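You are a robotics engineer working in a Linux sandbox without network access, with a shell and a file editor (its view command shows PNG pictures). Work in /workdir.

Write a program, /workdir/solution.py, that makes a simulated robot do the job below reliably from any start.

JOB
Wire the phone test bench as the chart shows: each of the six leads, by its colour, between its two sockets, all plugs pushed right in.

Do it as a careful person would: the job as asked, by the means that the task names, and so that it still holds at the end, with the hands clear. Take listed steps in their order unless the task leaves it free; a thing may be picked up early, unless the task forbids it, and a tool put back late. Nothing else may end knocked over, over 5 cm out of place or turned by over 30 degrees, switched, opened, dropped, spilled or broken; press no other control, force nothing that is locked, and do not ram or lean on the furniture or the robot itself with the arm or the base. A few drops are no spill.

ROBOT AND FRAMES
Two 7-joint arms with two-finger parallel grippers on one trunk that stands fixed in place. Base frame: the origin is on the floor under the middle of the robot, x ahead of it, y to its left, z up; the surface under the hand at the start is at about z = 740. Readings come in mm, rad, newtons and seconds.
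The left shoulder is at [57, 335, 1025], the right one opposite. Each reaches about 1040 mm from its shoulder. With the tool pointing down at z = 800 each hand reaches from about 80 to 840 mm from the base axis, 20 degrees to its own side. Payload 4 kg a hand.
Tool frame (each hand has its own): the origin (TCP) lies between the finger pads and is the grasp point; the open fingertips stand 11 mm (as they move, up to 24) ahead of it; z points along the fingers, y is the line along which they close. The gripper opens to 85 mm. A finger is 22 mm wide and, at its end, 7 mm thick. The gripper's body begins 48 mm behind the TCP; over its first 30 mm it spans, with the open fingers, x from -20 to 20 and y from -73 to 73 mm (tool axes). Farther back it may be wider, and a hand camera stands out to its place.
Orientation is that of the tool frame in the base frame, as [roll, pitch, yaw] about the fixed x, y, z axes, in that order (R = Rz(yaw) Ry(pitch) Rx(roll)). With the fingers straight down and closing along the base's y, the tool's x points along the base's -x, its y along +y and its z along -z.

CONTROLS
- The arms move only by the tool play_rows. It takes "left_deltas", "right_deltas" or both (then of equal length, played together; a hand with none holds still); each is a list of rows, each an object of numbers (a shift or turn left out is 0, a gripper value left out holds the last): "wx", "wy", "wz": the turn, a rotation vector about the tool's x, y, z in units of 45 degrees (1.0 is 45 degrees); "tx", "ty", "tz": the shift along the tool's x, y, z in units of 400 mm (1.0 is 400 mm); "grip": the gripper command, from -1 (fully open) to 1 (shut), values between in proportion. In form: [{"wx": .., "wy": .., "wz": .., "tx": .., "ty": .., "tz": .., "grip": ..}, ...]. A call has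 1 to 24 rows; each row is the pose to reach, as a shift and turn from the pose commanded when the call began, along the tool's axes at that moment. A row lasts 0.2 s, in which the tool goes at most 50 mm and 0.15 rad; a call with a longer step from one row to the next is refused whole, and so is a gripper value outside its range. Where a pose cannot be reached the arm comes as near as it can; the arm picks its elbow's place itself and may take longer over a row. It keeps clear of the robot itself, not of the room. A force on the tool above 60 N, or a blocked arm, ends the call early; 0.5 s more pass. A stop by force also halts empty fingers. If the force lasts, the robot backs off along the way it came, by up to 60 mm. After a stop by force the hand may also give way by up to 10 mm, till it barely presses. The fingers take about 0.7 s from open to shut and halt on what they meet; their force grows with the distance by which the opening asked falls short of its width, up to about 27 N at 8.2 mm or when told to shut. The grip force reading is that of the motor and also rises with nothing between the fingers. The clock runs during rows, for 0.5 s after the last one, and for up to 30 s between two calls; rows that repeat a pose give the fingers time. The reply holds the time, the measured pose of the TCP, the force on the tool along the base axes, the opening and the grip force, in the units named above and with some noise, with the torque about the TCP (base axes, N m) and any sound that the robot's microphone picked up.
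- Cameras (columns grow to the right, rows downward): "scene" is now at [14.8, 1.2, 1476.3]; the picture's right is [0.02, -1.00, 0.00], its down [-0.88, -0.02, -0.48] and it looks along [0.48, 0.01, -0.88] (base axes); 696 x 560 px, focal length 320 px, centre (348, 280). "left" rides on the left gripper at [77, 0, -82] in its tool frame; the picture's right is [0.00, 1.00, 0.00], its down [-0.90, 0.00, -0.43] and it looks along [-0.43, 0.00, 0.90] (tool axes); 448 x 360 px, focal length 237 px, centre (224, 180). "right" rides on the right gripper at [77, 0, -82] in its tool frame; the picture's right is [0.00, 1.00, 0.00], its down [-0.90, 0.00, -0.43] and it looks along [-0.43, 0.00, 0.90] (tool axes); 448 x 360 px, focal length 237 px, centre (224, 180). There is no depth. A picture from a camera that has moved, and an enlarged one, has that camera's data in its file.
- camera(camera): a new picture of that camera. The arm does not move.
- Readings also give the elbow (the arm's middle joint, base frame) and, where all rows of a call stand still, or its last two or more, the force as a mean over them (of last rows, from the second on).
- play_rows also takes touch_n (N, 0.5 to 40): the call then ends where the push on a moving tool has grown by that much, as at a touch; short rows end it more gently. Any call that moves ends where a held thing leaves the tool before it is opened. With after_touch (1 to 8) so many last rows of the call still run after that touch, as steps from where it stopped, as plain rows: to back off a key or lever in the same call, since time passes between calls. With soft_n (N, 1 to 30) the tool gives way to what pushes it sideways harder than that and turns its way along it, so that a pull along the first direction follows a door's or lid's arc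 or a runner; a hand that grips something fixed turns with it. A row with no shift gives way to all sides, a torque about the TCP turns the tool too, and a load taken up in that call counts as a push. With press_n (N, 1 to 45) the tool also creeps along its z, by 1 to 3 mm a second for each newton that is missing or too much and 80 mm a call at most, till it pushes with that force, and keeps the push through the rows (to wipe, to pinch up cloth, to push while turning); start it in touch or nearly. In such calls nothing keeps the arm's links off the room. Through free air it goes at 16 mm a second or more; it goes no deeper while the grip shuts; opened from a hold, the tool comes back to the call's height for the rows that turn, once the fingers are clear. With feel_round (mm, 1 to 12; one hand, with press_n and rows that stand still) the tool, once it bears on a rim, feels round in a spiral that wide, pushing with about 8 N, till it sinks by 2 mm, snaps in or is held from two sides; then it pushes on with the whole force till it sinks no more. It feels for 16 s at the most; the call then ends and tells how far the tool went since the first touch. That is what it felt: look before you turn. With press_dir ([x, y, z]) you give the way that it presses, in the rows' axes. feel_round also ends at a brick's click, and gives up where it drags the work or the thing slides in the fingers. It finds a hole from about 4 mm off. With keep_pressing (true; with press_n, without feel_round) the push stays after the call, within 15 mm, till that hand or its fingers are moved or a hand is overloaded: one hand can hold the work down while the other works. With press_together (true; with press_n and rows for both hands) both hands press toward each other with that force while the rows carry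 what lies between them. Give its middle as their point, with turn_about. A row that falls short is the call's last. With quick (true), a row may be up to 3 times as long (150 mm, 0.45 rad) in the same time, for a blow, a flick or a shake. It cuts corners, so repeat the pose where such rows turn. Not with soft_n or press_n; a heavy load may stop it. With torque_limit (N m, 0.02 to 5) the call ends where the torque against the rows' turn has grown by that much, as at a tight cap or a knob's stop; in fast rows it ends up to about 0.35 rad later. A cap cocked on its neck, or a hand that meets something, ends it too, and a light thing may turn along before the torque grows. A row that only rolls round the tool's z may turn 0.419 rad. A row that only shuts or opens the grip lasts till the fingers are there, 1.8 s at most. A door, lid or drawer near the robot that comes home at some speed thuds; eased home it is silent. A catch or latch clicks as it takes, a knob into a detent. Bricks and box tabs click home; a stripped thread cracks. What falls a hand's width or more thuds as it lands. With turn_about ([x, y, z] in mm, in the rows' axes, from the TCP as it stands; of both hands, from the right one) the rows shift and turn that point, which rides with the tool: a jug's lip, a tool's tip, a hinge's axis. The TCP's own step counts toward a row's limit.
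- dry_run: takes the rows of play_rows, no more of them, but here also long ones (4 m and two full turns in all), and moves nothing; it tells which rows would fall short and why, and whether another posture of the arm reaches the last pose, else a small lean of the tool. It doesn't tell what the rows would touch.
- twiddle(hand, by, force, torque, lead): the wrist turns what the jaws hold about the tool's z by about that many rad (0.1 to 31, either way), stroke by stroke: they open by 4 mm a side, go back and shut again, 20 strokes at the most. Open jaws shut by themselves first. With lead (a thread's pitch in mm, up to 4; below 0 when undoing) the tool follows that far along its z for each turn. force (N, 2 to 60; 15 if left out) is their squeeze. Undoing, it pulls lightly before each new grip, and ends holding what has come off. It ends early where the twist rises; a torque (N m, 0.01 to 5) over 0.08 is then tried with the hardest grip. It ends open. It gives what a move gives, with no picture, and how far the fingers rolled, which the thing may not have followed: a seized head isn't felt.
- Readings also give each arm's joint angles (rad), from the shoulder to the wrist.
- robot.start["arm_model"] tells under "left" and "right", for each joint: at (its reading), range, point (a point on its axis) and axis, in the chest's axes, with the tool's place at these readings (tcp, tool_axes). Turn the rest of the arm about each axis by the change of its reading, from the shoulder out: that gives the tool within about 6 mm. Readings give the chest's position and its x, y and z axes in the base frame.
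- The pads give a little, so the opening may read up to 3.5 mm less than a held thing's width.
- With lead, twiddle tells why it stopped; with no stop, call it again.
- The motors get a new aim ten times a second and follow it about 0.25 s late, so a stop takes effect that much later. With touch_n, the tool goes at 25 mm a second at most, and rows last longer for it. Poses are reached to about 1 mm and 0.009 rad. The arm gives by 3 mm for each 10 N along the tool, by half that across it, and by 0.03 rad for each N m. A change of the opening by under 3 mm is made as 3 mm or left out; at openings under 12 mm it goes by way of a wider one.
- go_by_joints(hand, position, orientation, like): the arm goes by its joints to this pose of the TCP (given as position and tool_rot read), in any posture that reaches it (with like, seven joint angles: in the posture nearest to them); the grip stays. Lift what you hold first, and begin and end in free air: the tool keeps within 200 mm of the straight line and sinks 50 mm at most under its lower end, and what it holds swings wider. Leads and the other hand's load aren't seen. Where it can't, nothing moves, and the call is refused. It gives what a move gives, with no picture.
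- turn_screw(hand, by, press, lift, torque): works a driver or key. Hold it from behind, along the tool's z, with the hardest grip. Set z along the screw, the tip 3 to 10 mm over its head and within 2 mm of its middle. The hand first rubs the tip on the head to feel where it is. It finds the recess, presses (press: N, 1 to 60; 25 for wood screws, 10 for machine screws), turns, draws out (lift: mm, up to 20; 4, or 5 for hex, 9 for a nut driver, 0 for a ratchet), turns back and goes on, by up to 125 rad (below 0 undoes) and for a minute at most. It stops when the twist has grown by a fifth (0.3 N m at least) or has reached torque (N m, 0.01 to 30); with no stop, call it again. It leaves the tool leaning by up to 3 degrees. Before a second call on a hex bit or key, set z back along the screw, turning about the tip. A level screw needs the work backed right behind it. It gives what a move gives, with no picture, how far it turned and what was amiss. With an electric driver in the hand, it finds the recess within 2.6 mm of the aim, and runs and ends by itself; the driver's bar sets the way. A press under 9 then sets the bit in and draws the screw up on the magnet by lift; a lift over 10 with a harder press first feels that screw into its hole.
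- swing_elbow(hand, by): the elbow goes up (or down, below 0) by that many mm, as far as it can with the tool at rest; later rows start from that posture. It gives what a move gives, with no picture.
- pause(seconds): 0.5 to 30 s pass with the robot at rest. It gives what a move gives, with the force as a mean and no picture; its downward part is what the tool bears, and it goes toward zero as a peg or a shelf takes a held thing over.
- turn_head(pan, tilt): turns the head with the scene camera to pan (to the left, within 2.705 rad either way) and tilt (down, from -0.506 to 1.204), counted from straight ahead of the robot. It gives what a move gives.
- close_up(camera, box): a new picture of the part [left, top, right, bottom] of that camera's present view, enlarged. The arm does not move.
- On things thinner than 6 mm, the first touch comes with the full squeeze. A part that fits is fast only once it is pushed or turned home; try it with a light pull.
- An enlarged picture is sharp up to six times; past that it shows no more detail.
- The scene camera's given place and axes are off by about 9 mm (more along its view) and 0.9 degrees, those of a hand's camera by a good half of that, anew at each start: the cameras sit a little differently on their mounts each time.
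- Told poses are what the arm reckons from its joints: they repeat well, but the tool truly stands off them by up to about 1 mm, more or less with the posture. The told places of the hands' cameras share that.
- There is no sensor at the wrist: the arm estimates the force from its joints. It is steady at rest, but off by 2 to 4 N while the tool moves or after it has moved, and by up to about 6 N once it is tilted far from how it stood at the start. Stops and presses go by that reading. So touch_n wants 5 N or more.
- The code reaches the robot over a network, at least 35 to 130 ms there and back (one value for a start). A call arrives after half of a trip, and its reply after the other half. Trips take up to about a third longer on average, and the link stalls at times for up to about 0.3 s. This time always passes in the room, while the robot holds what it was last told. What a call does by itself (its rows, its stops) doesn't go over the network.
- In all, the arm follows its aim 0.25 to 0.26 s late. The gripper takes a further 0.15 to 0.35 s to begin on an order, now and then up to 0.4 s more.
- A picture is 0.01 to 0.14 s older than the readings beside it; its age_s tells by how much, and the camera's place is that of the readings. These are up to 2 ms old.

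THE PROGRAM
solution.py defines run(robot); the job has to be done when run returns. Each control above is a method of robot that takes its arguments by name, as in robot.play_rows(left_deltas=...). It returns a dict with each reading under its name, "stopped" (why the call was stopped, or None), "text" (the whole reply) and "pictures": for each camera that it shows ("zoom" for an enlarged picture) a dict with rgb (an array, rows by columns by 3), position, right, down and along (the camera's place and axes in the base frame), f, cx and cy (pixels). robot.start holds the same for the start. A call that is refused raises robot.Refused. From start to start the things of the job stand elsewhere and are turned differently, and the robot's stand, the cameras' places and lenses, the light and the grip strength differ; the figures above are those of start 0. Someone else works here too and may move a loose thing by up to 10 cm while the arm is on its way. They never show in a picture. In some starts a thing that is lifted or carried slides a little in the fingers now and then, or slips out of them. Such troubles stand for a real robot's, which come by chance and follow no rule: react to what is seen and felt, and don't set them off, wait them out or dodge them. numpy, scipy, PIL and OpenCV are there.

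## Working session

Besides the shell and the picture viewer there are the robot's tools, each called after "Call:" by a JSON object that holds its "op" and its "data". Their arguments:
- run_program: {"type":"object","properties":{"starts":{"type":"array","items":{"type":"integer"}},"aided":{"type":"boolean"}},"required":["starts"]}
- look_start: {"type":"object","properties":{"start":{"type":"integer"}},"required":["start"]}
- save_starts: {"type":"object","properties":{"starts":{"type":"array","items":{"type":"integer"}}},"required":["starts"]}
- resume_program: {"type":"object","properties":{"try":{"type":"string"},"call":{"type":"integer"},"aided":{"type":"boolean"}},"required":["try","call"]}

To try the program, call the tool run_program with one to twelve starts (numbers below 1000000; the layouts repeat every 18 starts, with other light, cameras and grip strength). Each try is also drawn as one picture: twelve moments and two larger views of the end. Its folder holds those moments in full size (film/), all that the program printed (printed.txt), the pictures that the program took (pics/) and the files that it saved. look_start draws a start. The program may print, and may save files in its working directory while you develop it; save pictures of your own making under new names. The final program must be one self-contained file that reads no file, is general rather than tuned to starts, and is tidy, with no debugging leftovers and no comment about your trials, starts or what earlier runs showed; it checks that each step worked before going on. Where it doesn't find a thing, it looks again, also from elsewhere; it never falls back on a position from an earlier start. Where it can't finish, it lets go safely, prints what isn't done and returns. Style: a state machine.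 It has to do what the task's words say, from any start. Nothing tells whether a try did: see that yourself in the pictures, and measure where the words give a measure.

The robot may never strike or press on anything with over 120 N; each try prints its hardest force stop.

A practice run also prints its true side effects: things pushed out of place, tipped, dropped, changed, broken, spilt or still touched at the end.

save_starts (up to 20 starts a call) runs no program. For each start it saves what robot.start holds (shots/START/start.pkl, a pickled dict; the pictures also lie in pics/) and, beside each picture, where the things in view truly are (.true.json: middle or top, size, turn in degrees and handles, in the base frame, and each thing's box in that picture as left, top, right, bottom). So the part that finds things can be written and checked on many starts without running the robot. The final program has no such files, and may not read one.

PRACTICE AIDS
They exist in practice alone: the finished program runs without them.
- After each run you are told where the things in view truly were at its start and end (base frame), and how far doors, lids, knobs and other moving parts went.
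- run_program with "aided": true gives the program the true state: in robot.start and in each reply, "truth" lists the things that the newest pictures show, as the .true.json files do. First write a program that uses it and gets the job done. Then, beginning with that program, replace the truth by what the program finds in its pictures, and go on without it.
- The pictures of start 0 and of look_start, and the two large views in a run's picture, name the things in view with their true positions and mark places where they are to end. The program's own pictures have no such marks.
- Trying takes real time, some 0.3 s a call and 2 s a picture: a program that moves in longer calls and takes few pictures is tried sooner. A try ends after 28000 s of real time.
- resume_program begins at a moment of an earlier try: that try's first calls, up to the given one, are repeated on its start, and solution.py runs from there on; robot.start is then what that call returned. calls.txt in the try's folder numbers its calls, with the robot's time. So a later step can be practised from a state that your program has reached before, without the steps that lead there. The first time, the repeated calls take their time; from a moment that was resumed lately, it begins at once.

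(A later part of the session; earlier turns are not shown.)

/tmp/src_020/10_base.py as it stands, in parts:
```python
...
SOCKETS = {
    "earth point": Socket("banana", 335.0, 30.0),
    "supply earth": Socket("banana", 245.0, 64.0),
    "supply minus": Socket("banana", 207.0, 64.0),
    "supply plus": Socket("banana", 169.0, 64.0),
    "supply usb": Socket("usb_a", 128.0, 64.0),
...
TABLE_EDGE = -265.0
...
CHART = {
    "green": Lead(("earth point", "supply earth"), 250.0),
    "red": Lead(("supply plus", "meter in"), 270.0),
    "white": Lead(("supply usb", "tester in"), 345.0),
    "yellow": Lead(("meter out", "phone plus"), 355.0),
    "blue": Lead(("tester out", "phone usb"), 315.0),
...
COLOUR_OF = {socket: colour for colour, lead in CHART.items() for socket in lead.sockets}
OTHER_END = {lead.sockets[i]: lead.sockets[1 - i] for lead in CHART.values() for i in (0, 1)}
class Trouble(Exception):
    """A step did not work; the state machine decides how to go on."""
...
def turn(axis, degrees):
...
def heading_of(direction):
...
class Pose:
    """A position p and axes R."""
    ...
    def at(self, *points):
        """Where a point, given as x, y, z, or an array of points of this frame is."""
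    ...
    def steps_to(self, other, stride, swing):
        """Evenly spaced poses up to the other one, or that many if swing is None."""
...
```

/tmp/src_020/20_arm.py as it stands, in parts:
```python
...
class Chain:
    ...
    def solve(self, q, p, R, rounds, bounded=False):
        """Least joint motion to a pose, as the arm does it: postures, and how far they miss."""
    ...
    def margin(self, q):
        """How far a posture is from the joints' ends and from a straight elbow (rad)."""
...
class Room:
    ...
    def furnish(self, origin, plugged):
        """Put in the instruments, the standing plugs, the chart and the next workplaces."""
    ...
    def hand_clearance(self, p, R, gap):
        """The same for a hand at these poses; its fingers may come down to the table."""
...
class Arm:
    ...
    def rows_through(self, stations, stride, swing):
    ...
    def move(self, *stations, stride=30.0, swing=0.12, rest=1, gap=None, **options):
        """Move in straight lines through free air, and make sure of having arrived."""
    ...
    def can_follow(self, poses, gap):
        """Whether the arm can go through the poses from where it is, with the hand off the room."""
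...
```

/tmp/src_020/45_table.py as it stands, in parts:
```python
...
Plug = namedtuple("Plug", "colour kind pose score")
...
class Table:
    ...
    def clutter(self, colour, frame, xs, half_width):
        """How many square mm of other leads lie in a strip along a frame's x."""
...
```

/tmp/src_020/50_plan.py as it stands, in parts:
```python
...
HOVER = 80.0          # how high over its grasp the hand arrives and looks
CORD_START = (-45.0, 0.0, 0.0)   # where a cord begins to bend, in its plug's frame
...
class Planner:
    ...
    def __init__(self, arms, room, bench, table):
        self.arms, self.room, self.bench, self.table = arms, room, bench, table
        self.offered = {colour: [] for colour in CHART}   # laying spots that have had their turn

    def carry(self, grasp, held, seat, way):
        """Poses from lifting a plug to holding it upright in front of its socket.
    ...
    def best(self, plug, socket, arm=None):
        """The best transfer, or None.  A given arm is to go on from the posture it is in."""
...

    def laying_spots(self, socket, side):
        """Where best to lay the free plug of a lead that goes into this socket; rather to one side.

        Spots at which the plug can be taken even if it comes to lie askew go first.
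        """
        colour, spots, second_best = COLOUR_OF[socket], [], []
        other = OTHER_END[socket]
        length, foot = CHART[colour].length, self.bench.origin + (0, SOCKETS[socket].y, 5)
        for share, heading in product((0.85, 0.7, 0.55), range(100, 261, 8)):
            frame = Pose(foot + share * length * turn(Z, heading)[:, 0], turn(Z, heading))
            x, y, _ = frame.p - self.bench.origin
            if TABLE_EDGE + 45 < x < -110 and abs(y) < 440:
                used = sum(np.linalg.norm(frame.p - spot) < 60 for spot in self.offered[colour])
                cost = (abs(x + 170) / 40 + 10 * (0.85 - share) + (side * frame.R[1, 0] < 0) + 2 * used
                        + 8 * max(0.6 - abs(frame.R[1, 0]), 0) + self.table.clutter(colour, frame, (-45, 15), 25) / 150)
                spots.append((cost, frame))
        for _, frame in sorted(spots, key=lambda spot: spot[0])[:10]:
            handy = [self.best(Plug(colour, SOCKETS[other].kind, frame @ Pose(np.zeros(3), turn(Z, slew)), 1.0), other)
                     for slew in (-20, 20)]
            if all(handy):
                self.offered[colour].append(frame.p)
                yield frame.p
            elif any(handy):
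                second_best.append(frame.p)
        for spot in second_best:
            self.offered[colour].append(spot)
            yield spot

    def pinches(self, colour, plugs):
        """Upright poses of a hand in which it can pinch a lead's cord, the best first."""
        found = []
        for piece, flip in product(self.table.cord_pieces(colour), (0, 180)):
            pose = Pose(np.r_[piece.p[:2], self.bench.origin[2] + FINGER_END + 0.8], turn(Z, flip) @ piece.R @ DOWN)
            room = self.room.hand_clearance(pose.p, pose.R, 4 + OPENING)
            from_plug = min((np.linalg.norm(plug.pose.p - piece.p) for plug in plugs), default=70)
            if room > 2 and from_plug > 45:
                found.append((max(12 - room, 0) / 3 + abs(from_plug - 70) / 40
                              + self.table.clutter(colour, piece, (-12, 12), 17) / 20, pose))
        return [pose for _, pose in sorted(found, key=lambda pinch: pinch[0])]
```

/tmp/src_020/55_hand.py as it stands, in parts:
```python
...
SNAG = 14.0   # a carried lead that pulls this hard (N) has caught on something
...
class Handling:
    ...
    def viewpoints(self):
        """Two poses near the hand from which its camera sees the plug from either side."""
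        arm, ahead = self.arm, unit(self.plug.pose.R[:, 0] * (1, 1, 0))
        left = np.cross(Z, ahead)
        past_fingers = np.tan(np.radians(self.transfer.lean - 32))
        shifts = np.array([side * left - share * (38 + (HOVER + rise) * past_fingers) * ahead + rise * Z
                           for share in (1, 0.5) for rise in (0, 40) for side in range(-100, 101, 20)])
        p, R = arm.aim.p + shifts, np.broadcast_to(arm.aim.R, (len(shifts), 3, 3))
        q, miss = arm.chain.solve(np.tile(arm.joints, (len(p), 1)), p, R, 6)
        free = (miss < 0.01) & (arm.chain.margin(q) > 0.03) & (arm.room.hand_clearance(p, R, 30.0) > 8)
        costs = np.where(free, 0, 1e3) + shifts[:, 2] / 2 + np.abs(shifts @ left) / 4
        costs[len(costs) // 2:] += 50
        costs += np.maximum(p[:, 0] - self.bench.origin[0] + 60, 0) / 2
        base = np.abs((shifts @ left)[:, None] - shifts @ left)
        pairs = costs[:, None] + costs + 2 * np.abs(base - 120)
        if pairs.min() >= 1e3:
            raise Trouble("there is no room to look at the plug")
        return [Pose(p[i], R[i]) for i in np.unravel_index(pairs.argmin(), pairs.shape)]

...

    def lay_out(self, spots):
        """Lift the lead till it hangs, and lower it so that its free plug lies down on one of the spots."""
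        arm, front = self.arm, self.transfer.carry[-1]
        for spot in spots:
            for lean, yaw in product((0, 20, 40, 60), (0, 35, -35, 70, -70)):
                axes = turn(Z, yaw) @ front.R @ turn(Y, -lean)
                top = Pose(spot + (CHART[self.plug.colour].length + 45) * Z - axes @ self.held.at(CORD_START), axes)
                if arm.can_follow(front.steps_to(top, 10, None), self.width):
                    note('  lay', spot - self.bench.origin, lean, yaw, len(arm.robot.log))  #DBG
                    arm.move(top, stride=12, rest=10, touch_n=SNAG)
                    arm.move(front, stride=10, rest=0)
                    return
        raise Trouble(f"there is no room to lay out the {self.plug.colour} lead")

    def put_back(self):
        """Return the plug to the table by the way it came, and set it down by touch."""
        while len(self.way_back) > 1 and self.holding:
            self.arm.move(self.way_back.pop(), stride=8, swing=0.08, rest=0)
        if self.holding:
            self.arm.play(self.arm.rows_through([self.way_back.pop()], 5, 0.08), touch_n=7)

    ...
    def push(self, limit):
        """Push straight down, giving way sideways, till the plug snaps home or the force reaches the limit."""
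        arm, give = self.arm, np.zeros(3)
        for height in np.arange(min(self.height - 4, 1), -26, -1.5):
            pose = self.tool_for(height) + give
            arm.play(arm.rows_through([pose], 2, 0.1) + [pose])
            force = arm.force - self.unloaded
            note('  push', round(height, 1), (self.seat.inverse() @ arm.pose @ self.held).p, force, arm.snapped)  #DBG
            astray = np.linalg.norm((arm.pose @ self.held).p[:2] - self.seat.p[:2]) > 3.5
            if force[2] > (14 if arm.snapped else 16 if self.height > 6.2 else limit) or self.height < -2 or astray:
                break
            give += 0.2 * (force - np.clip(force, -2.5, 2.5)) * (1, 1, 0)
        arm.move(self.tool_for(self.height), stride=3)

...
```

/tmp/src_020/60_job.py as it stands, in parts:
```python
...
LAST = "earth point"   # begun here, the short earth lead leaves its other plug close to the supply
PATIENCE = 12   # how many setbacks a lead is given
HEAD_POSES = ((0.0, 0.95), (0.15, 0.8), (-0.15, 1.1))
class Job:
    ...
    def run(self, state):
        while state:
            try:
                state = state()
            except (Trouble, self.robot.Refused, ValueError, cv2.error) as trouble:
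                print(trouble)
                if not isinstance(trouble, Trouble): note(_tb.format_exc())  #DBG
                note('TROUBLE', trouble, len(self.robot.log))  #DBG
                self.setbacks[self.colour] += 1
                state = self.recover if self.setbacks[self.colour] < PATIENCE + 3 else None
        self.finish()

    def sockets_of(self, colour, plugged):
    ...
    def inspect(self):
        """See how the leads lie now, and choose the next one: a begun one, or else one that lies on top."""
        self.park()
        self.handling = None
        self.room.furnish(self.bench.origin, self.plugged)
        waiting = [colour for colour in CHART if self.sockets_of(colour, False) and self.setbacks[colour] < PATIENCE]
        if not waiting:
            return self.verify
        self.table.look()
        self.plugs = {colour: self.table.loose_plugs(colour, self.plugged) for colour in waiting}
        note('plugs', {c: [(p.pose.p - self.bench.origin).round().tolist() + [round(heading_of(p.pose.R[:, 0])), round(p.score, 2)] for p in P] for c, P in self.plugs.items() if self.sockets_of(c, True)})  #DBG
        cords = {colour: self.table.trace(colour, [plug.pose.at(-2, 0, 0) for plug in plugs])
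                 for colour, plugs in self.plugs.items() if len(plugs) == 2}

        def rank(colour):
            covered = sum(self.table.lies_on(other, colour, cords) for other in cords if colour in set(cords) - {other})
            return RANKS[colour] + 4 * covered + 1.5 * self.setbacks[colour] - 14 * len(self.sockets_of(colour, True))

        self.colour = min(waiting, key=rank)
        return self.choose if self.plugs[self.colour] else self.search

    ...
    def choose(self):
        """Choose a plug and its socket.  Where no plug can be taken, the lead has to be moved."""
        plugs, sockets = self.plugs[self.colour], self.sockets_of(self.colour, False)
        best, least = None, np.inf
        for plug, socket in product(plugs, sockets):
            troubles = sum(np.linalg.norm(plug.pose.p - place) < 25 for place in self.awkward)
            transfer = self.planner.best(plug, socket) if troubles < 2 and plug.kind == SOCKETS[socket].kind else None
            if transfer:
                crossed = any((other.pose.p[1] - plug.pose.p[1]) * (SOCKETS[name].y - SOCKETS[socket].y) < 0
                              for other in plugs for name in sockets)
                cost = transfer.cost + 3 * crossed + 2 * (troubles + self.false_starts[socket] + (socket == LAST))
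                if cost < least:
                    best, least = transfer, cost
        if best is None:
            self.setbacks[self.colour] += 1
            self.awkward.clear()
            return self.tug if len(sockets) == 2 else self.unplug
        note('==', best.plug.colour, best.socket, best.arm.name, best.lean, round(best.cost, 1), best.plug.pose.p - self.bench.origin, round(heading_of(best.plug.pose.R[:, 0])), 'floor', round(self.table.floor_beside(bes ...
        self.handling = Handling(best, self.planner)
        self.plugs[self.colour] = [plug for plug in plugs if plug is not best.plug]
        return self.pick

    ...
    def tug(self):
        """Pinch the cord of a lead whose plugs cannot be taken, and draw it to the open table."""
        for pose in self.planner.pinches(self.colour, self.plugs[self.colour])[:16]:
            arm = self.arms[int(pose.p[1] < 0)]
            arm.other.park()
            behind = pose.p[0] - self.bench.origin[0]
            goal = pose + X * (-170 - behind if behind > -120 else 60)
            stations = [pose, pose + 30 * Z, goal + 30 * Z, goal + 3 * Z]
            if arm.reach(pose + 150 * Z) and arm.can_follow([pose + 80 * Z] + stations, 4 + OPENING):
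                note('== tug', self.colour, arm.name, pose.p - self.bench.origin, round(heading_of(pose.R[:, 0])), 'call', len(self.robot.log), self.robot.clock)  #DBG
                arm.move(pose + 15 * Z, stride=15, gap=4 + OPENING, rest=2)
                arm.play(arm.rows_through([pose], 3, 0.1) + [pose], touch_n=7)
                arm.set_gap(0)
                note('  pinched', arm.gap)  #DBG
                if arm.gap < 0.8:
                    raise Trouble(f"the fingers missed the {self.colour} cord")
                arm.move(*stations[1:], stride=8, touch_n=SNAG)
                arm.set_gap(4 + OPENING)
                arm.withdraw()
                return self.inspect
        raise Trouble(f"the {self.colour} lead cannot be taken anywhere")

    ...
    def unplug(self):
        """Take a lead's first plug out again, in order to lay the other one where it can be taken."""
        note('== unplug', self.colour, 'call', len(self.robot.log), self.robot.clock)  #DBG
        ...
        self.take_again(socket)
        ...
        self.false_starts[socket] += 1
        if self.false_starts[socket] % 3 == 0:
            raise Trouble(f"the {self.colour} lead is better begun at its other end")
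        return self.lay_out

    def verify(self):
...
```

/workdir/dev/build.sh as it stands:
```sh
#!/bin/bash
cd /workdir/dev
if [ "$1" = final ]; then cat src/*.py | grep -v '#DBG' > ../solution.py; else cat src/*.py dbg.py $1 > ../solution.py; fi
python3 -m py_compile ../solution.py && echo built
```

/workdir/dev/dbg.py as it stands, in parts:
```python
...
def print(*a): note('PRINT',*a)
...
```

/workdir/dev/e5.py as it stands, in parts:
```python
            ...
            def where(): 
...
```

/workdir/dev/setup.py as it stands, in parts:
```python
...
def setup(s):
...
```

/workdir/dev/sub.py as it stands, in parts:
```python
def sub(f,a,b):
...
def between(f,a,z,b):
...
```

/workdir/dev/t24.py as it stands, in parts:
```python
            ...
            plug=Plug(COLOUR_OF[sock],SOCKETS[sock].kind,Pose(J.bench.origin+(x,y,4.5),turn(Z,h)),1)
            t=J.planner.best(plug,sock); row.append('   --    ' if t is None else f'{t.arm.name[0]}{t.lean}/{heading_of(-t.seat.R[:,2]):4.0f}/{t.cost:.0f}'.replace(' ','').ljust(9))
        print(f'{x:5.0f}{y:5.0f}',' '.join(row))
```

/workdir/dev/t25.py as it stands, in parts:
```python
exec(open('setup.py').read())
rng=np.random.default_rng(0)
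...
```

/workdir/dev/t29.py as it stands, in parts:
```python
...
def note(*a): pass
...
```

```bash
cd /workdir/dev; cat pv.py; ls ../runs/020_start35/pics | sed -n 1,80p | tr '\n' ' '; grep -n "^==\|lay\|TROUBLE\|^plugs\|free" ../runs/020_start35/notes.txt | tail -n +80
```

```text
# python3 pv.py run idx idx ... : montage of the pictures at/after those log indices
exec(open('replay.py').read())
def pics(run,ids,cols=4,out='/tmp/a.png'):
    L=pickle.load(open(glob.glob('/workdir/runs/'+run)[0]+'/log.pkl','rb'))['log']; ims=[]
    for i in ids:
        n=1
        if isinstance(i,tuple): i,n=i
        while n:
            if isinstance(L[i][2],dict) and L[i][0] in('close_up','camera'):
                c,p=list(L[i][2]['pictures'].items())[0]; im=cv2.imdecode(p['rgb'],cv2.IMREAD_UNCHANGED)
                if im.shape[1]==448: im=im[::-1,::-1]
                im=cv2.resize(im,(448,360),interpolation=cv2.INTER_AREA).copy(); cv2.putText(im,f'{run[-2:]}:{i}',(3,14),0,0.5,(255,0,255)); ims.append(im); n-=1
            i+=1
    return ims
def sheet(ims,cols=4,out='/tmp/a.png'):
    while len(ims)%cols: ims.append(ims[0]*0)
    save(out,np.vstack([np.hstack(ims[i:i+cols]) for i in range(0,len(ims),cols)]))
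if __name__=='__main__':
    ims=[]
    for a in sys.argv[1:]:
        if 'start' in a: run=a
        else: ims+=pics(run,[tuple(map(int,a.split('+'))) if '+' in a else int(a)])
    sheet(ims)
000_left.json 000_left.png 000_right.json 000_right.png 000_scene.json 000_scene.png 005_scene.json 005_scene.png 006_zoom.json 006_zoom.png 007_zoom.json 007_zoom.png 008_zoom.json 008_zoom.png 012_zoom.json 012_zoom.png 015_zoom.json 015_zoom.png 020_zoom.json 020_zoom.png 025_zoom.json 025_zoom.png 030_zoom.json 030_zoom.png 036_zoom.json 036_zoom.png 040_zoom.json 040_zoom.png 045_zoom.json 045_zoom.png 050_zoom.json 050_zoom.png 055_zoom.json 055_zoom.png 059_scene.json 059_scene.png 060_zoom.json 060_zoom.png 061_zoom.json 061_zoom.png 062_zoom.json 062_zoom.png 067_zoom.json 067_zoom.png 069_zoom.json 069_zoom.png 073_zoom.json 073_zoom.png 078_zoom.json 078_zoom.png 089_zoom.json 089_zoom.png 090_zoom.json 090_zoom.png 1002_scene.json 1002_scene.png 1003_zoom.json 1003_zoom.png 1004_zoom.json 1004_zoom.png 1005_zoom.json 1005_zoom.png 1009_zoom.json 1009_zoom.png 1011_zoom.json 1011_zoom.png 1014_zoom.json 1014_zoom.png 1018_zoom.json 1018_zoom.png 1026_zoom.json 1026_zoom.png 1027_zoom.json 1027_zoom.png 1059_scene.json 1059_scene.png 1060_zoom.json 1060_zoom.png 1061_zoom.json 1061_zoom.png 548:== unplug red call 1170 2187.9
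552:  lay [-128.33  229.26    5.  ] 0 0 1180
569:plugs {'red': [[-36.0, 81.0, 6.0, 70, 0.93]]}
570:== unplug red call 1214 2275.0
574:  lay [-175.81  186.52    5.  ] 0 0 1224
591:plugs {'red': [[-87.0, 133.0, 5.0, 85, 0.95]]}
592:== red supply plus left 45 2.3 [-87.38 132.98   5.5 ] 85 floor 0.8 call 1258 2364.4
625:== doubt meter in call 1316 2451.6
```

```bash
cd /workdir/dev; python3 pv.py 020_start35 50 105 149 199 952 1008 1052 1097 1169 1213 1257 1300
```

```text
(no output)
```

View /tmp/a.png

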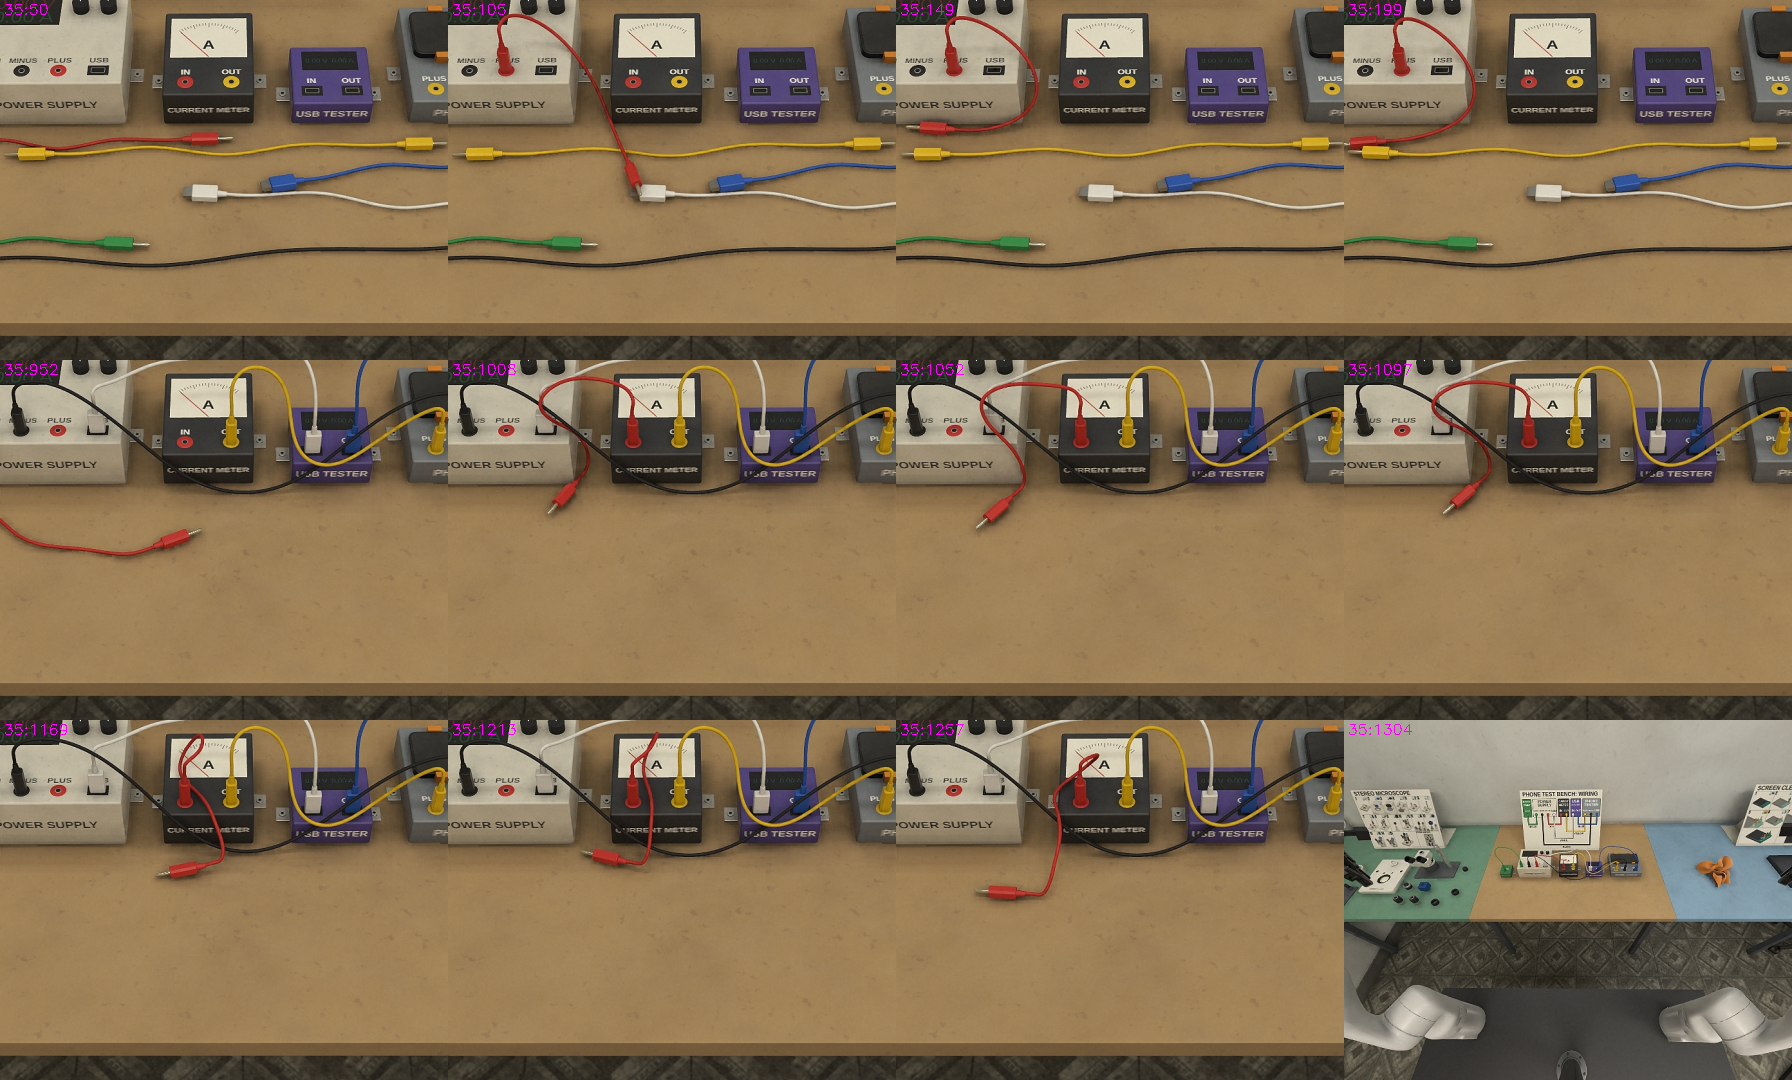

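```bash
cd /workdir/dev; cat > t36.py <<'E'
exec(open('setup.py').read())
s=int(sys.argv[1]); J=setup(s); print('start',s,J.bench.origin)
first=sys.argv[2].replace('_',' '); other=OTHER_END[first]
J.room.furnish(J.bench.origin,[first]); L=CHART[COLOUR_OF[first]].length
for r in (L-SOCKETS[first].z, 0.8*(L-SOCKETS[first].z)):
  print('r',r)
  for h in range(110,255,12):
    p=J.bench.origin+(0,SOCKETS[first].y,5)+r*turn(Z,h)[:,0]
    row=[]
    for dh in (-30,-15,0,15,30):
        plug=Plug(COLOUR_OF[first],SOCKETS[other].kind,Pose(p,turn(Z,h+dh)),1)
        t=J.planner.best(plug,other); row.append('   --    ' if t is None else f'{t.arm.name[0]}{t.lean}/{heading_of(-t.seat.R[:,2]):4.0f}/{t.cost:.0f}'.replace(' ','').ljust(9))
    print(h,(p-J.bench.origin).round()[:2],' '.join(row))
E
./build.sh; time python3 t36.py 17 supply_plus
```

```text
built
start 17 [711.03   0.01 739.12]
r 206.0
110 [-70. 363.] l37/-0/2  l45/-0/2  l30/-0/2  l30/-0/3     --    
122 [-109.  344.] l45/-25/2 l45/-25/2 l37/-25/2 l30/-0/2  l30/-0/3 
134 [-143.  317.] l45/-25/2 l45/-0/2  l37/-0/2  l30/-0/3  l30/-0/3 
146 [-171.  284.] l45/-25/2 l45/-0/2  l37/-0/2  l37/-0/3  l30/-0/3 
158 [-191.  246.] l45/-0/2  l30/-0/3  l30/-0/3  l30/-0/2  l37/-0/2 
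170 [-203.  205.] l30/-0/3  l30/-0/3  l30/-0/2  l37/-0/2  l37/-0/2 
182 [-206.  162.] l30/-0/3  l30/-0/3  l37/-0/2  l37/-0/2  l45/-0/1 
194 [-200.  119.] l30/-0/3  l30/-0/2  l37/-0/2  l45/-0/1  l45/-0/1 
206 [-185.   79.] l30/25/3  l30/-0/2  l37/-0/2  l45/-0/1  l45/-0/1 
218 [-162.   42.] l30/-25/5 l30/-0/2  l45/-0/1  l45/-0/1  l45/-0/1 
230 [-132.   11.]    --     l30/-0/3  l45/-0/1  l45/-0/1  l45/-0/1 
242 [-97. -13.]    --     l30/-0/3  l37/-0/2  l45/-0/1  l45/-0/1 
254 [-57. -29.]    --        --        --        --     l37/-0/2 
r 164.8
110 [-56. 324.]    --        --        --        --        --    
122 [-87. 309.] l37/-0/2     --     l30/-0/2  l30/-0/3     --    
134 [-114.  288.] l45/-25/2 l37/-25/2 l30/-0/2  l30/-0/3  l30/-0/4 
146 [-137.  261.] l45/-25/2 l37/-0/2  l30/-0/3  l30/-0/4  l30/-0/4 
158 [-153.  231.] l37/-0/2  l30/-0/3  l30/-0/3  l30/-0/3  l30/-0/3 
170 [-162.  198.] l30/-0/3  l30/-0/3  l30/-0/3  l30/-0/3  l37/-0/2 
182 [-165.  163.] l30/-0/3  l30/-0/3  l30/-0/3  l30/-0/2  l45/-0/2 
194 [-160.  129.] l30/-0/4  l30/-25/3 l30/-0/2  l37/-0/2  l45/-0/1 
206 [-148.   97.]    --     l30/-0/3  l30/-0/2  l45/-0/1  l45/-0/1 
218 [-130.   68.]    --     l30/-0/4  l30/-0/2  l45/-0/1  l45/-0/1 
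230 [-106.   43.]    --     l30/-25/5 l30/-0/2  l45/-0/1  l45/-0/1 
242 [-77.  23.]    --        --        --     l45/-0/2  l37/-0/2 
254 [-45.  11.]    --        --        --        --        --    
real	0m44.086s
user	0m43.583s
sys	0m0.270s
```

```bash
cd /workdir/dev; cat sub.py; cat > /tmp/ed.py <<'E'
exec(open('/workdir/dev/sub.py').read())
between('50_plan.py','    def laying_spots(self, socket, side):','    def pinches(self, colour, plugs):','''    def laying_spots(self, socket, side):
        """Over which spots to let a lead hang, so that its free plug can be taken afterwards; the best first.

        The cord arches to the side that it came from, so the plug comes to lie a little
        farther round to that side, as far from the socket as the cord lets it.
        """
        colour, other, spots, second_best = COLOUR_OF[socket], OTHER_END[socket], [], []
        length, foot = CHART[colour].length, self.bench.origin + (0, SOCKETS[socket].y, 5)
        for angle, sign in product(range(6, 82, 5), (-1, 1)):
            axes = turn(Z, 180 - sign * angle)
            frame = Pose(foot + (length - SOCKETS[socket].z) * axes[:, 0], axes)
            x, y, _ = frame.p - self.bench.origin
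            if TABLE_EDGE + 45 < x < -110 and abs(y) < 440:
                used = sum(np.linalg.norm(frame.p - place) < 30 for place in self.offered[colour])
                cost = (abs(x + 160) / 40 + 4 * (side * sign < 0) + 2 * used + max(37 - angle, 0) / 8
                        + self.table.clutter(colour, frame, (-45, 15), 25) / 150)
                spots.append((cost, frame, sign))
        for _, frame, sign in sorted(spots, key=lambda spot: spot[0])[:10]:
            askew = [Pose(frame.p + 15 * X, frame.R @ turn(Z, sign * slew)) for slew in (-8, 24)]
            handy = [self.best(Plug(colour, SOCKETS[other].kind, pose, 1.0), other) for pose in askew]
            spot = foot + 0.85 * length * turn(Z, 6 * sign) @ frame.R[:, 0]
            if all(handy):
                self.offered[colour].append(frame.p)
                yield spot
            elif any(handy):
                second_best.append((frame.p, spot))
        for place, spot in second_best:
            self.offered[colour].append(place)
            yield spot

''')
sub('50_plan.py','# laying spots that have had their turn','# where free plugs were meant to be laid before')
between('55_hand.py','    def lay_out(self, spots):','    def put_back(self):','''    def lay_out(self, spots):
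        """Let the lead hang over one of the spots, lower its free plug onto the table, and draw the cord straight."""
        arm, front = self.arm, self.transfer.carry[-1]
        for spot in spots:
            for lean, yaw in product((0, 20, 40, 60), (0, 35, -35, 70, -70)):
                axes = turn(Z, yaw) @ front.R @ turn(Y, -lean)
                top = Pose(spot + (CHART[self.plug.colour].length + 45) * Z - axes @ self.held.at(CORD_START), axes)
                landing = top.steps_to(front, 4, None)[0]
                landing.p[2] = min(landing.p[2], top.p[2] - 110)
                if arm.can_follow(arm.rows_through([top, landing, front], 40, 0.2), self.width):
                    note('  lay', spot - self.bench.origin, lean, yaw, len(arm.robot.log))  #DBG
                    arm.move(top, stride=12, rest=10, touch_n=SNAG)
                    arm.move(landing, front, stride=10, rest=0)
                    return
        raise Trouble(f"there is no room to lay out the {self.plug.colour} lead")

''')
sub('55_hand.py','''        shifts = np.array([side * left - share * (38 + (HOVER + rise) * past_fingers) * ahead + rise * Z
                           for share in (1, 0.5) for rise in (0, 40) for side in range(-100, 101, 20)])
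        p, R = arm.aim.p + shifts, np.broadcast_to(arm.aim.R, (len(shifts), 3, 3))
        q, miss = arm.chain.solve(np.tile(arm.joints, (len(p), 1)), p, R, 6)
        free = (miss < 0.01) & (arm.chain.margin(q) > 0.03) & (arm.room.hand_clearance(p, R, 30.0) > 8)
        costs = np.where(free, 0, 1e3) + shifts[:, 2] / 2 + np.abs(shifts @ left) / 4
        costs[len(costs) // 2:] += 50
        costs += np.maximum(p[:, 0] - self.bench.origin[0] + 60, 0) / 2
        base = np.abs((shifts @ left)[:, None] - shifts @ left)
        pairs = costs[:, None] + costs + 2 * np.abs(base - 120)
''','''        share, rise, side = np.array(list(product((1, 0.5, 0), (0, 40), range(-100, 101, 20)))).T
        back = share * (38 + (HOVER + rise) * past_fingers)
        p = arm.aim.p + np.column_stack([side, back, rise]) @ np.array([left, -ahead, Z])
        R = np.broadcast_to(arm.aim.R, (len(p), 3, 3))
        q, miss = arm.chain.solve(np.tile(arm.joints, (len(p), 1)), p, R, 6)
        free = (miss < 0.01) & (arm.chain.margin(q) > 0.03) & (arm.room.hand_clearance(p, R, 30.0) > 8)
        costs = np.where(free, 0, 1e3) + 100 * (1 - share) + rise / 2 + np.abs(side) / 4
        costs += np.maximum(p[:, 0] - self.bench.origin[0] + 60, 0) / 2
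        pairs = costs[:, None] + costs + 2 * np.abs(np.abs(side[:, None] - side) - 120)
''')
sub('55_hand.py','(14 if arm.snapped else 16 if self.height > 6.2 else limit)','(14 if arm.snapped else limit - 3 * (self.height > 6.2))')
sub('60_job.py','PATIENCE = 12   # how many setbacks a lead is given','PATIENCE = 20   # how many setbacks and false starts a lead is given')
sub('60_job.py','''        waiting = [colour for colour in CHART if self.sockets_of(colour, False) and self.setbacks[colour] < PATIENCE]
''','''        waiting = [colour for colour, lead in CHART.items() if self.sockets_of(colour, False)
                   and self.setbacks[colour] + sum(self.false_starts[name] for name in lead.sockets) < PATIENCE]
''')
sub('60_job.py','''            self.setbacks[self.colour] += 1
            self.awkward.clear()
            return self.tug if len(sockets) == 2 else self.unplug
''','''            self.awkward.clear()
            return self.tug if len(sockets) == 2 else self.unplug
''')
sub('60_job.py','''and draw it to the open table."""
''','''and draw it to the open table."""
        self.setbacks[self.colour] += 1
''')
sub('60_job.py','''        if self.false_starts[socket] % 3 == 0:
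            raise Trouble(f"the {self.colour} lead is better begun at its other end")
        return self.lay_out
''','''        return self.lay_out if self.false_starts[socket] % 3 else self.recover
''')
sub('60_job.py','''        """Take a lead's first plug out again, in order to lay the other one where it can be taken."""''','''        """Take a lead's first plug out again to lay out the other one; every third time, begin the lead anew."""''')
E
python3 /tmp/ed.py; ./build.sh; diff -r /tmp/src_020 src | head -150
```

```text
def sub(f,a,b):
    f='/workdir/dev/src/'+f; s=open(f).read(); assert s.count(a)==1,(f,s.count(a),a); open(f,'w').write(s.replace(a,b))
def between(f,a,z,b):
    f='/workdir/dev/src/'+f; s=open(f).read(); i=s.index(a); j=s.index(z,i+1) if z else len(s); open(f,'w').write(s[:i]+b+s[j:])
built
diff -r /tmp/src_020/50_plan.py src/50_plan.py
36c36
<         self.offered = {colour: [] for colour in CHART}   # laying spots that have had their turn
---
>         self.offered = {colour: [] for colour in CHART}   # where free plugs were meant to be laid before
135c135
<         """Where best to lay the free plug of a lead that goes into this socket; rather to one side.
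---
>         """Over which spots to let a lead hang, so that its free plug can be taken afterwards; the best first.
137c137,138
<         Spots at which the plug can be taken even if it comes to lie askew go first.
---
>         The cord arches to the side that it came from, so the plug comes to lie a little
>         farther round to that side, as far from the socket as the cord lets it.
139,140c140
<         colour, spots, second_best = COLOUR_OF[socket], [], []
<         other = OTHER_END[socket]
---
>         colour, other, spots, second_best = COLOUR_OF[socket], OTHER_END[socket], [], []
142,143c142,144
<         for share, heading in product((0.85, 0.7, 0.55), range(100, 261, 8)):
<             frame = Pose(foot + share * length * turn(Z, heading)[:, 0], turn(Z, heading))
---
>         for angle, sign in product(range(6, 82, 5), (-1, 1)):
>             axes = turn(Z, 180 - sign * angle)
>             frame = Pose(foot + (length - SOCKETS[socket].z) * axes[:, 0], axes)
146,152c147,154
<                 used = sum(np.linalg.norm(frame.p - spot) < 60 for spot in self.offered[colour])
<                 cost = (abs(x + 170) / 40 + 10 * (0.85 - share) + (side * frame.R[1, 0] < 0) + 2 * used
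<                         + 8 * max(0.6 - abs(frame.R[1, 0]), 0) + self.table.clutter(colour, frame, (-45, 15), 25) / 150)
<                 spots.append((cost, frame))
<         for _, frame in sorted(spots, key=lambda spot: spot[0])[:10]:
<             handy = [self.best(Plug(colour, SOCKETS[other].kind, frame @ Pose(np.zeros(3), turn(Z, slew)), 1.0), other)
<                      for slew in (-20, 20)]
---
>                 used = sum(np.linalg.norm(frame.p - place) < 30 for place in self.offered[colour])
>                 cost = (abs(x + 160) / 40 + 4 * (side * sign < 0) + 2 * used + max(37 - angle, 0) / 8
>                         + self.table.clutter(colour, frame, (-45, 15), 25) / 150)
>                 spots.append((cost, frame, sign))
>         for _, frame, sign in sorted(spots, key=lambda spot: spot[0])[:10]:
>             askew = [Pose(frame.p + 15 * X, frame.R @ turn(Z, sign * slew)) for slew in (-8, 24)]
>             handy = [self.best(Plug(colour, SOCKETS[other].kind, pose, 1.0), other) for pose in askew]
>             spot = foot + 0.85 * length * turn(Z, 6 * sign) @ frame.R[:, 0]
155c157
<                 yield frame.p
---
>                 yield spot
157,159c159,161
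<                 second_best.append(frame.p)
<         for spot in second_best:
<             self.offered[colour].append(spot)
---
>                 second_best.append((frame.p, spot))
>         for place, spot in second_best:
>             self.offered[colour].append(place)
diff -r /tmp/src_020/55_hand.py src/55_hand.py
44,46c44,47
<         shifts = np.array([side * left - share * (38 + (HOVER + rise) * past_fingers) * ahead + rise * Z
<                            for share in (1, 0.5) for rise in (0, 40) for side in range(-100, 101, 20)])
<         p, R = arm.aim.p + shifts, np.broadcast_to(arm.aim.R, (len(shifts), 3, 3))
---
>         share, rise, side = np.array(list(product((1, 0.5, 0), (0, 40), range(-100, 101, 20)))).T
>         back = share * (38 + (HOVER + rise) * past_fingers)
>         p = arm.aim.p + np.column_stack([side, back, rise]) @ np.array([left, -ahead, Z])
>         R = np.broadcast_to(arm.aim.R, (len(p), 3, 3))
49,50c50
<         costs = np.where(free, 0, 1e3) + shifts[:, 2] / 2 + np.abs(shifts @ left) / 4
<         costs[len(costs) // 2:] += 50
---
>         costs = np.where(free, 0, 1e3) + 100 * (1 - share) + rise / 2 + np.abs(side) / 4
52,53c52
<         base = np.abs((shifts @ left)[:, None] - shifts @ left)
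<         pairs = costs[:, None] + costs + 2 * np.abs(base - 120)
---
>         pairs = costs[:, None] + costs + 2 * np.abs(np.abs(side[:, None] - side) - 120)
167c166
<         """Lift the lead till it hangs, and lower it so that its free plug lies down on one of the spots."""
---
>         """Let the lead hang over one of the spots, lower its free plug onto the table, and draw the cord straight."""
173c172,174
<                 if arm.can_follow(front.steps_to(top, 10, None), self.width):
---
>                 landing = top.steps_to(front, 4, None)[0]
>                 landing.p[2] = min(landing.p[2], top.p[2] - 110)
>                 if arm.can_follow(arm.rows_through([top, landing, front], 40, 0.2), self.width):
176c177
<                     arm.move(front, stride=10, rest=0)
---
>                     arm.move(landing, front, stride=10, rest=0)
286c287
<             if force[2] > (14 if arm.snapped else 16 if self.height > 6.2 else limit) or self.height < -2 or astray:
---
>             if force[2] > (14 if arm.snapped else limit - 3 * (self.height > 6.2)) or self.height < -2 or astray:
diff -r /tmp/src_020/60_job.py src/60_job.py
8c8
< PATIENCE = 12   # how many setbacks a lead is given
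---
> PATIENCE = 20   # how many setbacks and false starts a lead is given
70c70,71
<         waiting = [colour for colour in CHART if self.sockets_of(colour, False) and self.setbacks[colour] < PATIENCE]
---
>         waiting = [colour for colour, lead in CHART.items() if self.sockets_of(colour, False)
>                    and self.setbacks[colour] + sum(self.false_starts[name] for name in lead.sockets) < PATIENCE]
117d117
<             self.setbacks[self.colour] += 1
177a178
>         self.setbacks[self.colour] += 1
206c207
<         """Take a lead's first plug out again, in order to lay the other one where it can be taken."""
---
>         """Take a lead's first plug out again to lay out the other one; every third time, begin the lead anew."""
212,214c213
<         if self.false_starts[socket] % 3 == 0:
<             raise Trouble(f"the {self.colour} lead is better begun at its other end")
<         return self.lay_out
---
>         return self.lay_out if self.false_starts[socket] % 3 else self.recover
```

```bash
cd /workdir/dev; python3 - <<'E'
exec(open('/workdir/dev/sub.py').read())
sub('50_plan.py','turn(Z, 6 * sign) @ frame.R[:, 0]','turn(Z, sign * 1800 / length) @ frame.R[:, 0]')
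E
./build.sh final; python3 -m pyflakes ../solution.py; python3 -m pylint --version; awk 'length>120{print FILENAME": "FNR": "length}' ../solution.py; wc ../solution.py; cat src/30_bench.py; cat dbg.py
```

```text
built
../solution.py: 885: 122
../solution.py: 977: 121
 1768 10912 91394 ../solution.py
# -------------------------------------------------------------------- the bench

def socket_outline(kind):
    """Points, normals and part numbers of a socket's collar and of its metal rim."""
    if kind == "banana":
        angles = np.arange(40) * np.pi / 20
        normals = np.tile(np.column_stack([np.cos(angles), np.sin(angles)]), (2, 1))
        return normals * np.repeat([8.45, 3.2], 40)[:, None], normals, np.repeat([0, 2], 40)
    rim = (3.5, 7.3) if kind == "usb_a" else (2.55, 5.45)
    points, normals, parts = [], [], []
    for (part, half), axis, sign in product(enumerate(((7.0, 11.3), rim)), (0, 1), (-1, 1)):
        along, across = np.eye(2)[1 - axis], sign * np.eye(2)[axis]
        for share in np.linspace(-0.8, 0.8, 10):
            points.append((across + share * along) * half)
            normals.append(across)
            parts.append(2 * part + axis)
    return np.array(points), np.array(normals), np.array(parts)


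def socket_response(picture, place, kind, reach, step):
    """How well a socket's outline fits at each level shift of up to reach from the place."""
    points, normals, _ = socket_outline(kind)
    half = int(13 / step)
    margin = reach + half * step
    patch = picture.sample(level_grid(place - margin * (X + Y), (2 * margin, 2 * margin), step))
    field = edge_field(patch, 1.1, 0.03)
    stamp = np.zeros((2 * half + 1, 2 * half + 1, 2), np.float32)
    cells = np.round(points / step).astype(int) + half
    doubled = np.column_stack([normals[:, 1] ** 2 - normals[:, 0] ** 2, 2 * normals[:, 0] * normals[:, 1]])
    np.add.at(stamp, (cells[:, 0], cells[:, 1]), doubled / len(points))
    return cv2.matchTemplate(field, stamp, cv2.TM_CCORR)


def centre_socket(picture, place, kind):
    """The exact middle of a socket that is nearly at the place, or None if it is not clear."""
    points, normals, parts = socket_outline(kind)
    image = cv2.GaussianBlur(picture.rgb.astype(np.float32), (0, 0), 0.7)
    offsets = np.linspace(-1.2, 1.2, 33)
    design = np.column_stack([normals, np.eye(4)[parts]])
    for _ in range(2):
        lines = np.pad(points[:, None] + normals[:, None] * offsets[:, None], ((0, 0), (0, 0), (0, 1)))
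        change = np.diff(picture.sample(place + lines, image), axis=1)
        edges = np.where(parts[:, None] < 2, np.linalg.norm(change, axis=-1), np.maximum(-change[..., 2], 0))
        peaks = np.maximum(edges - 0.6 * edges.max(1, keepdims=True), 0) + 1e-9
        found = peaks @ (offsets[1:] + offsets[:-1]) / 2 / peaks.sum(1)
        weights = np.ones(len(points))
        for _ in range(5):
            fit = np.linalg.lstsq(design * weights[:, None], found * weights, rcond=None)[0]
            weights = 1 / np.hypot(1, (found - design @ fit) / 0.12)
        place = place + np.r_[fit[:2], 0]
    return place if np.median(np.abs(found - design @ fit)) < 0.2 else None


class Bench:
    """Where the row of sockets is.  Sightings of it also calibrate the three cameras."""

    def __init__(self, cameras):
        self.cameras = cameras
        cameras.error = {name: np.zeros(6) for name in cameras.error}
        self.origin, self.yaw = None, 0.0
        self.offsets = np.zeros((len(SOCKETS), 3))
        self.sightings = []
        self.misfit = None

    def place(self, name):
        return self.places(self.origin, self.yaw, self.offsets)[list(SOCKETS).index(name)]

    @staticmethod
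    def places(origin, yaw, offsets):
        layout = np.array([(0, socket.y, socket.z) for socket in SOCKETS.values()])
        return origin + (layout + offsets) @ turn(Z, yaw).T

    def find_roughly(self, picture):
        """Match the instruments' colours in a view from the head."""
        step, corner, inset = 3.0, np.array([300.0, -650, TABLE_Z + 35]), np.array([70.0, 400, 35])
        view = picture.sample(level_grid(corner, (650, 1300), step)).astype(np.float32)
        model = level_grid(-inset, (170, 810), step)
        paint = np.broadcast_to(np.float32(TABLE_PAINT), model.shape).copy()
        for case in CASES:
            paint[(model[..., 0] > CASE_FRONT - 15) & (model[..., 0] < case.back)
                  & (model[..., 1] > case.right) & (model[..., 1] < case.left)] = case.paint

        def hues(image):
            logs = np.log(image + 10)
            return logs - 0.7 * logs.mean(-1, keepdims=True)

        match = cv2.matchTemplate(hues(view), hues(paint), cv2.TM_CCOEFF_NORMED)
        cell = np.unravel_index(match.argmax(), match.shape)
        if match.max() < 0.4:
            raise Trouble("the bench is not in view")
        self.origin = corner + np.r_[np.array(cell) * step, 0] + inset * (1, 1, -1)

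    def sight(self, camera, picture, reach):
        """Find the sockets in a picture, first all together, then each by itself."""
        step = 0.4
        names = [name for name in SOCKETS if picture.shows(cube_round(self.place(name), (11, 13, 0))).all()]
        if len(names) < 2:
            return 0
        maps = [socket_response(picture, self.place(n), SOCKETS[n].kind, reach, step) for n in names]
        loose = [ndimage.maximum_filter(m, 13) for m in maps]
        spread = np.array([SOCKETS[name].y for name in names])
        spread = (spread - spread.mean()) / max(np.ptp(spread), 1) / step
        best = None
        for stretch, slant in product((0, -6, 6, -12, 12, -18, 18), (0, -6, 6, -12, 12)):
            shifts = np.round(np.outer(spread, (slant, stretch))).astype(int)
            total = sum(ndimage.shift(m, -s, order=0) for m, s in zip(loose, shifts))
            total = ndimage.uniform_filter(total, 7)
            if best is None or total.max() > best[0]:
                best = total.max(), np.array(np.unravel_index(total.argmax(), total.shape)) + shifts
        count = 0
        for name, response, cell in zip(names, maps, best[1]):
            low = np.clip(cell - 10, 0, len(response) - 1)
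            window = response[low[0]:low[0] + 21, low[1]:low[1] + 21]
            peak = low + np.unravel_index(window.argmax(), window.shape)
            place = centre_socket(picture, self.place(name) + np.r_[peak * step - reach, 0], SOCKETS[name].kind)
            if window.max() > 0.4 and place is not None:
                self.sightings.append((camera, list(SOCKETS).index(name), picture, picture.project(place)))
                count += 1
        if count:
            self.adjust()
        return count

    def adjust(self):
        """Fit the cameras' errors and the sockets' places to all sightings."""
        names = list(self.cameras.error)
        camera = np.array([names.index(s[0]) for s in self.sightings])
        socket = np.array([s[1] for s in self.sightings])
        p, R = (np.array([getattr(s[2].told, part) for s in self.sightings]) for part in "pR")
        seen = np.array([(s[3] - s[2].centre) / s[2].focal for s in self.sightings])
        spread = np.array([[7, 7, 14, 0.012, 0.012, 0.012]] + [[4, 4, 9, 0.007, 0.007, 0.007]] * 2)
        noise = np.where(camera == 0, 0.5, 0.25)[:, None]

        def misses(values):
            errors = values[:18].reshape(3, 6) * spread
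            points = self.places(values[18:21], values[21], values[22:].reshape(-1, 3))[socket]
            local = np.einsum("nij,ni->nj", R, points - p) - errors[camera, :3]
            local = Rotation.from_rotvec(-errors[camera, 3:]).apply(local)
            return local[:, :2] - seen * local[:, 2:]

        def residuals(values):
            scaled = misses(values) / noise
            return np.r_[(scaled / (1 + (scaled / 3) ** 2) ** 0.25).ravel(), values[:18],
                         (values[20] - TABLE_Z) / 3, values[21] / 2, values[22:] / 0.3]

        errors = np.array([self.cameras.error[name] for name in names]) / spread
        values = least_squares(residuals, np.r_[errors.ravel(), self.origin, self.yaw, self.offsets.ravel()],
                               method="lm").x
        self.cameras.error = dict(zip(names, values[:18].reshape(3, 6) * spread))
        self.origin, self.yaw, self.offsets = values[18:21], values[21], values[22:].reshape(-1, 3)
        self.misfit = float(np.percentile(np.linalg.norm(misses(values), axis=1), 80))

    def survey_from_head(self):
        whole = self.cameras.whole("scene")
        self.find_roughly(whole)
        seen = 0
        for middle in (210, -210, 0):
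            view = Picture(whole.data, self.cameras.error["scene"])
            picture = self.cameras.enlarge("scene", view, cube_round(self.origin + (0, middle, 45), (40, 165, 20)))
            seen += self.sight("scene", picture, 22)
        if seen < 6:
            raise Trouble("the head's camera does not find the sockets")

    def survey_from_hand(self, arm):
        """Look at the sockets with the wrist turned in several ways, one view of each group."""
        groups = [[(210, 0, 0, 240), (170, 0, -12, 240), (130, -15, -20, 240)],
                  [(150, 55, -5, 230), (190, 45, -15, 230), (110, 30, -25, 230)],
                  [(-70, 0, -35, 230), (0, -25, -35, 230), (60, 0, -35, 230), (100, 0, -20, 230)],
                  [(90, -60, -10, 290), (150, -50, -15, 290), (40, -45, -25, 290)],
                  [(-190, -35, -30, 240), (-130, -45, -35, 260), (-60, -40, -30, 260), (30, -20, -15, 240)]]
        good_views = 0
        for group in groups:
            for along, yaw, pitch, distance in group:
                target = self.origin + (0, along * arm.side, 50)
                axes = turn(Z, yaw * arm.side) @ turn(Y, pitch) @ DOWN @ arm.mount.R
                if arm.reach(Pose(target - distance * axes[:, 2], axes) @ arm.mount.inverse()):
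                    arm.play([arm.aim] * 2)
                    picture = arm.look(cube_round(target, (20, 105, 15)))[0]
                    good_views += self.sight(arm.name, picture, 14 if good_views else 34) >= 2
                    break
        if good_views < 3 or self.misfit > 1.0:
            raise Trouble(f"the {arm.name} camera does not find the sockets")




# ---- development only
import pickle as _pickle, time as _time, traceback as _tb
np.set_printoptions(precision=2, suppress=True, linewidth=200)
class Logged:
    def __init__(s, robot):
        s._r = robot; s.start = robot.start; s.Refused = robot.Refused; s.log = []; s.clock = 0; s.t0=_time.time()
    def __getattr__(s, name):
        f = getattr(s._r, name)
        def call(**k):
            try: r = f(**k)
            except s.Refused as e:
                s.log.append((name, k, 'REFUSED ' + str(e))); print('   refused', name, e); raise
            s.clock = r.get('clock', s.clock)
            rr = dict(r)
            if 'pictures' in rr:
                rr['pictures'] = {c: dict(p, rgb=cv2.imencode('.png', np.asarray(p['rgb']))[1]) for c, p in rr['pictures'].items()}
            s.log.append((name, k, rr))
            if r.get('stopped'): print('   stopped', len(s.log), name, r['stopped'])
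            return r
        return call
    def save(s, **extra):
        _pickle.dump(dict(start=s.start, log=s.log, **extra), open('log.pkl', 'wb'))
import builtins as _b
_logf = open('notes.txt', 'w')
def note(*a): _b.print(*a, file=_logf); _logf.flush()
def rel(a,b):
    d=a.inverse()@b; return np.r_[d.p,np.degrees(rotation_vector(d.R))]
def print(*a): note('PRINT',*a)
def run(robot):
    robot=Logged(robot); job=None
    try:
        job=Job(robot); job.run(job.survey); note('END',len(job.plugged),robot.clock,round(_time.time()-robot.t0),'cpu',round(_time.process_time()))
    except Exception: note(_tb.format_exc())
    finally:
        robot.save(origin=job.bench.origin,error=job.cameras.error,yaw=job.bench.yaw,offsets=job.bench.offsets,gain=job.cameras.gain)
python3.13: No module named pyflakes
python3.13: No module named pylint
```

```bash
cd /workdir/dev; cat > lint.py <<'E'
import ast,re,builtins,symtable
src=open('/workdir/solution.py').read(); T=ast.parse(src)
for f in ast.walk(T):
    if isinstance(f,ast.FunctionDef):
        st={n.id for n in ast.walk(f) if isinstance(n,ast.Name) and isinstance(n.ctx,ast.Store)}|{a.arg for a in f.args.args}
        ld={n.id for n in ast.walk(f) if isinstance(n,ast.Name) and isinstance(n.ctx,ast.Load)}
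        u=st-ld-{'_','self'}
        if u: print('unused',f.name,f.lineno,u)
top=symtable.symtable(src,'s','exec'); G={s.get_name() for s in top.get_symbols() if s.is_assigned() or s.is_imported() or s.is_namespace()}
def walk(t):
    for s in t.get_symbols():
        if s.is_global() and s.is_referenced() and s.get_name() not in G and not hasattr(builtins,s.get_name()): print('undefined',t.get_name(),s.get_name())
    for c in t.get_children(): walk(c)
walk(top)
names=G|{f.name for f in ast.walk(T) if isinstance(f,ast.FunctionDef)}|{n.attr for n in ast.walk(T) if isinstance(n,ast.Attribute) and isinstance(n.ctx,ast.Store)}
for n in sorted(names):
    if len(re.findall(r'\b'+n+r'\b',src))<2: print('once',n)
ld={n.attr for n in ast.walk(T) if isinstance(n,ast.Attribute) and isinstance(n.ctx,ast.Load)}
print('attrs never read',{n.attr for n in ast.walk(T) if isinstance(n,ast.Attribute) and isinstance(n.ctx,ast.Store)}-ld)
for i,l in enumerate(src.split('\n'),1):
    if len(l)>120: print('long',i,l)
E
python3 lint.py; grep -n "covers" ../solution.py
```

```text
unused check_hold 1306 {'score'}
once __add__
once __matmul__
once __sub__
attrs never read {'cords'}
long 885             picture = self.cameras.enlarge(camera, whole, cube_round(self.bench.origin + (-75, along, 10), (215, 200, 0)))
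long 977         return [Pose(self.point(cell, 2.0), turn(Z, -heading_of(field[tuple(cell)]) / 2)) for cell in np.argwhere(found)]
759:    def __init__(self, picture, colour, gain, covers=()):
763:        self.covers = [picture.project(corners) for corners in covers]
780:            for cover in pixels[:index] + pixels[index + 1:] + self.covers:
```

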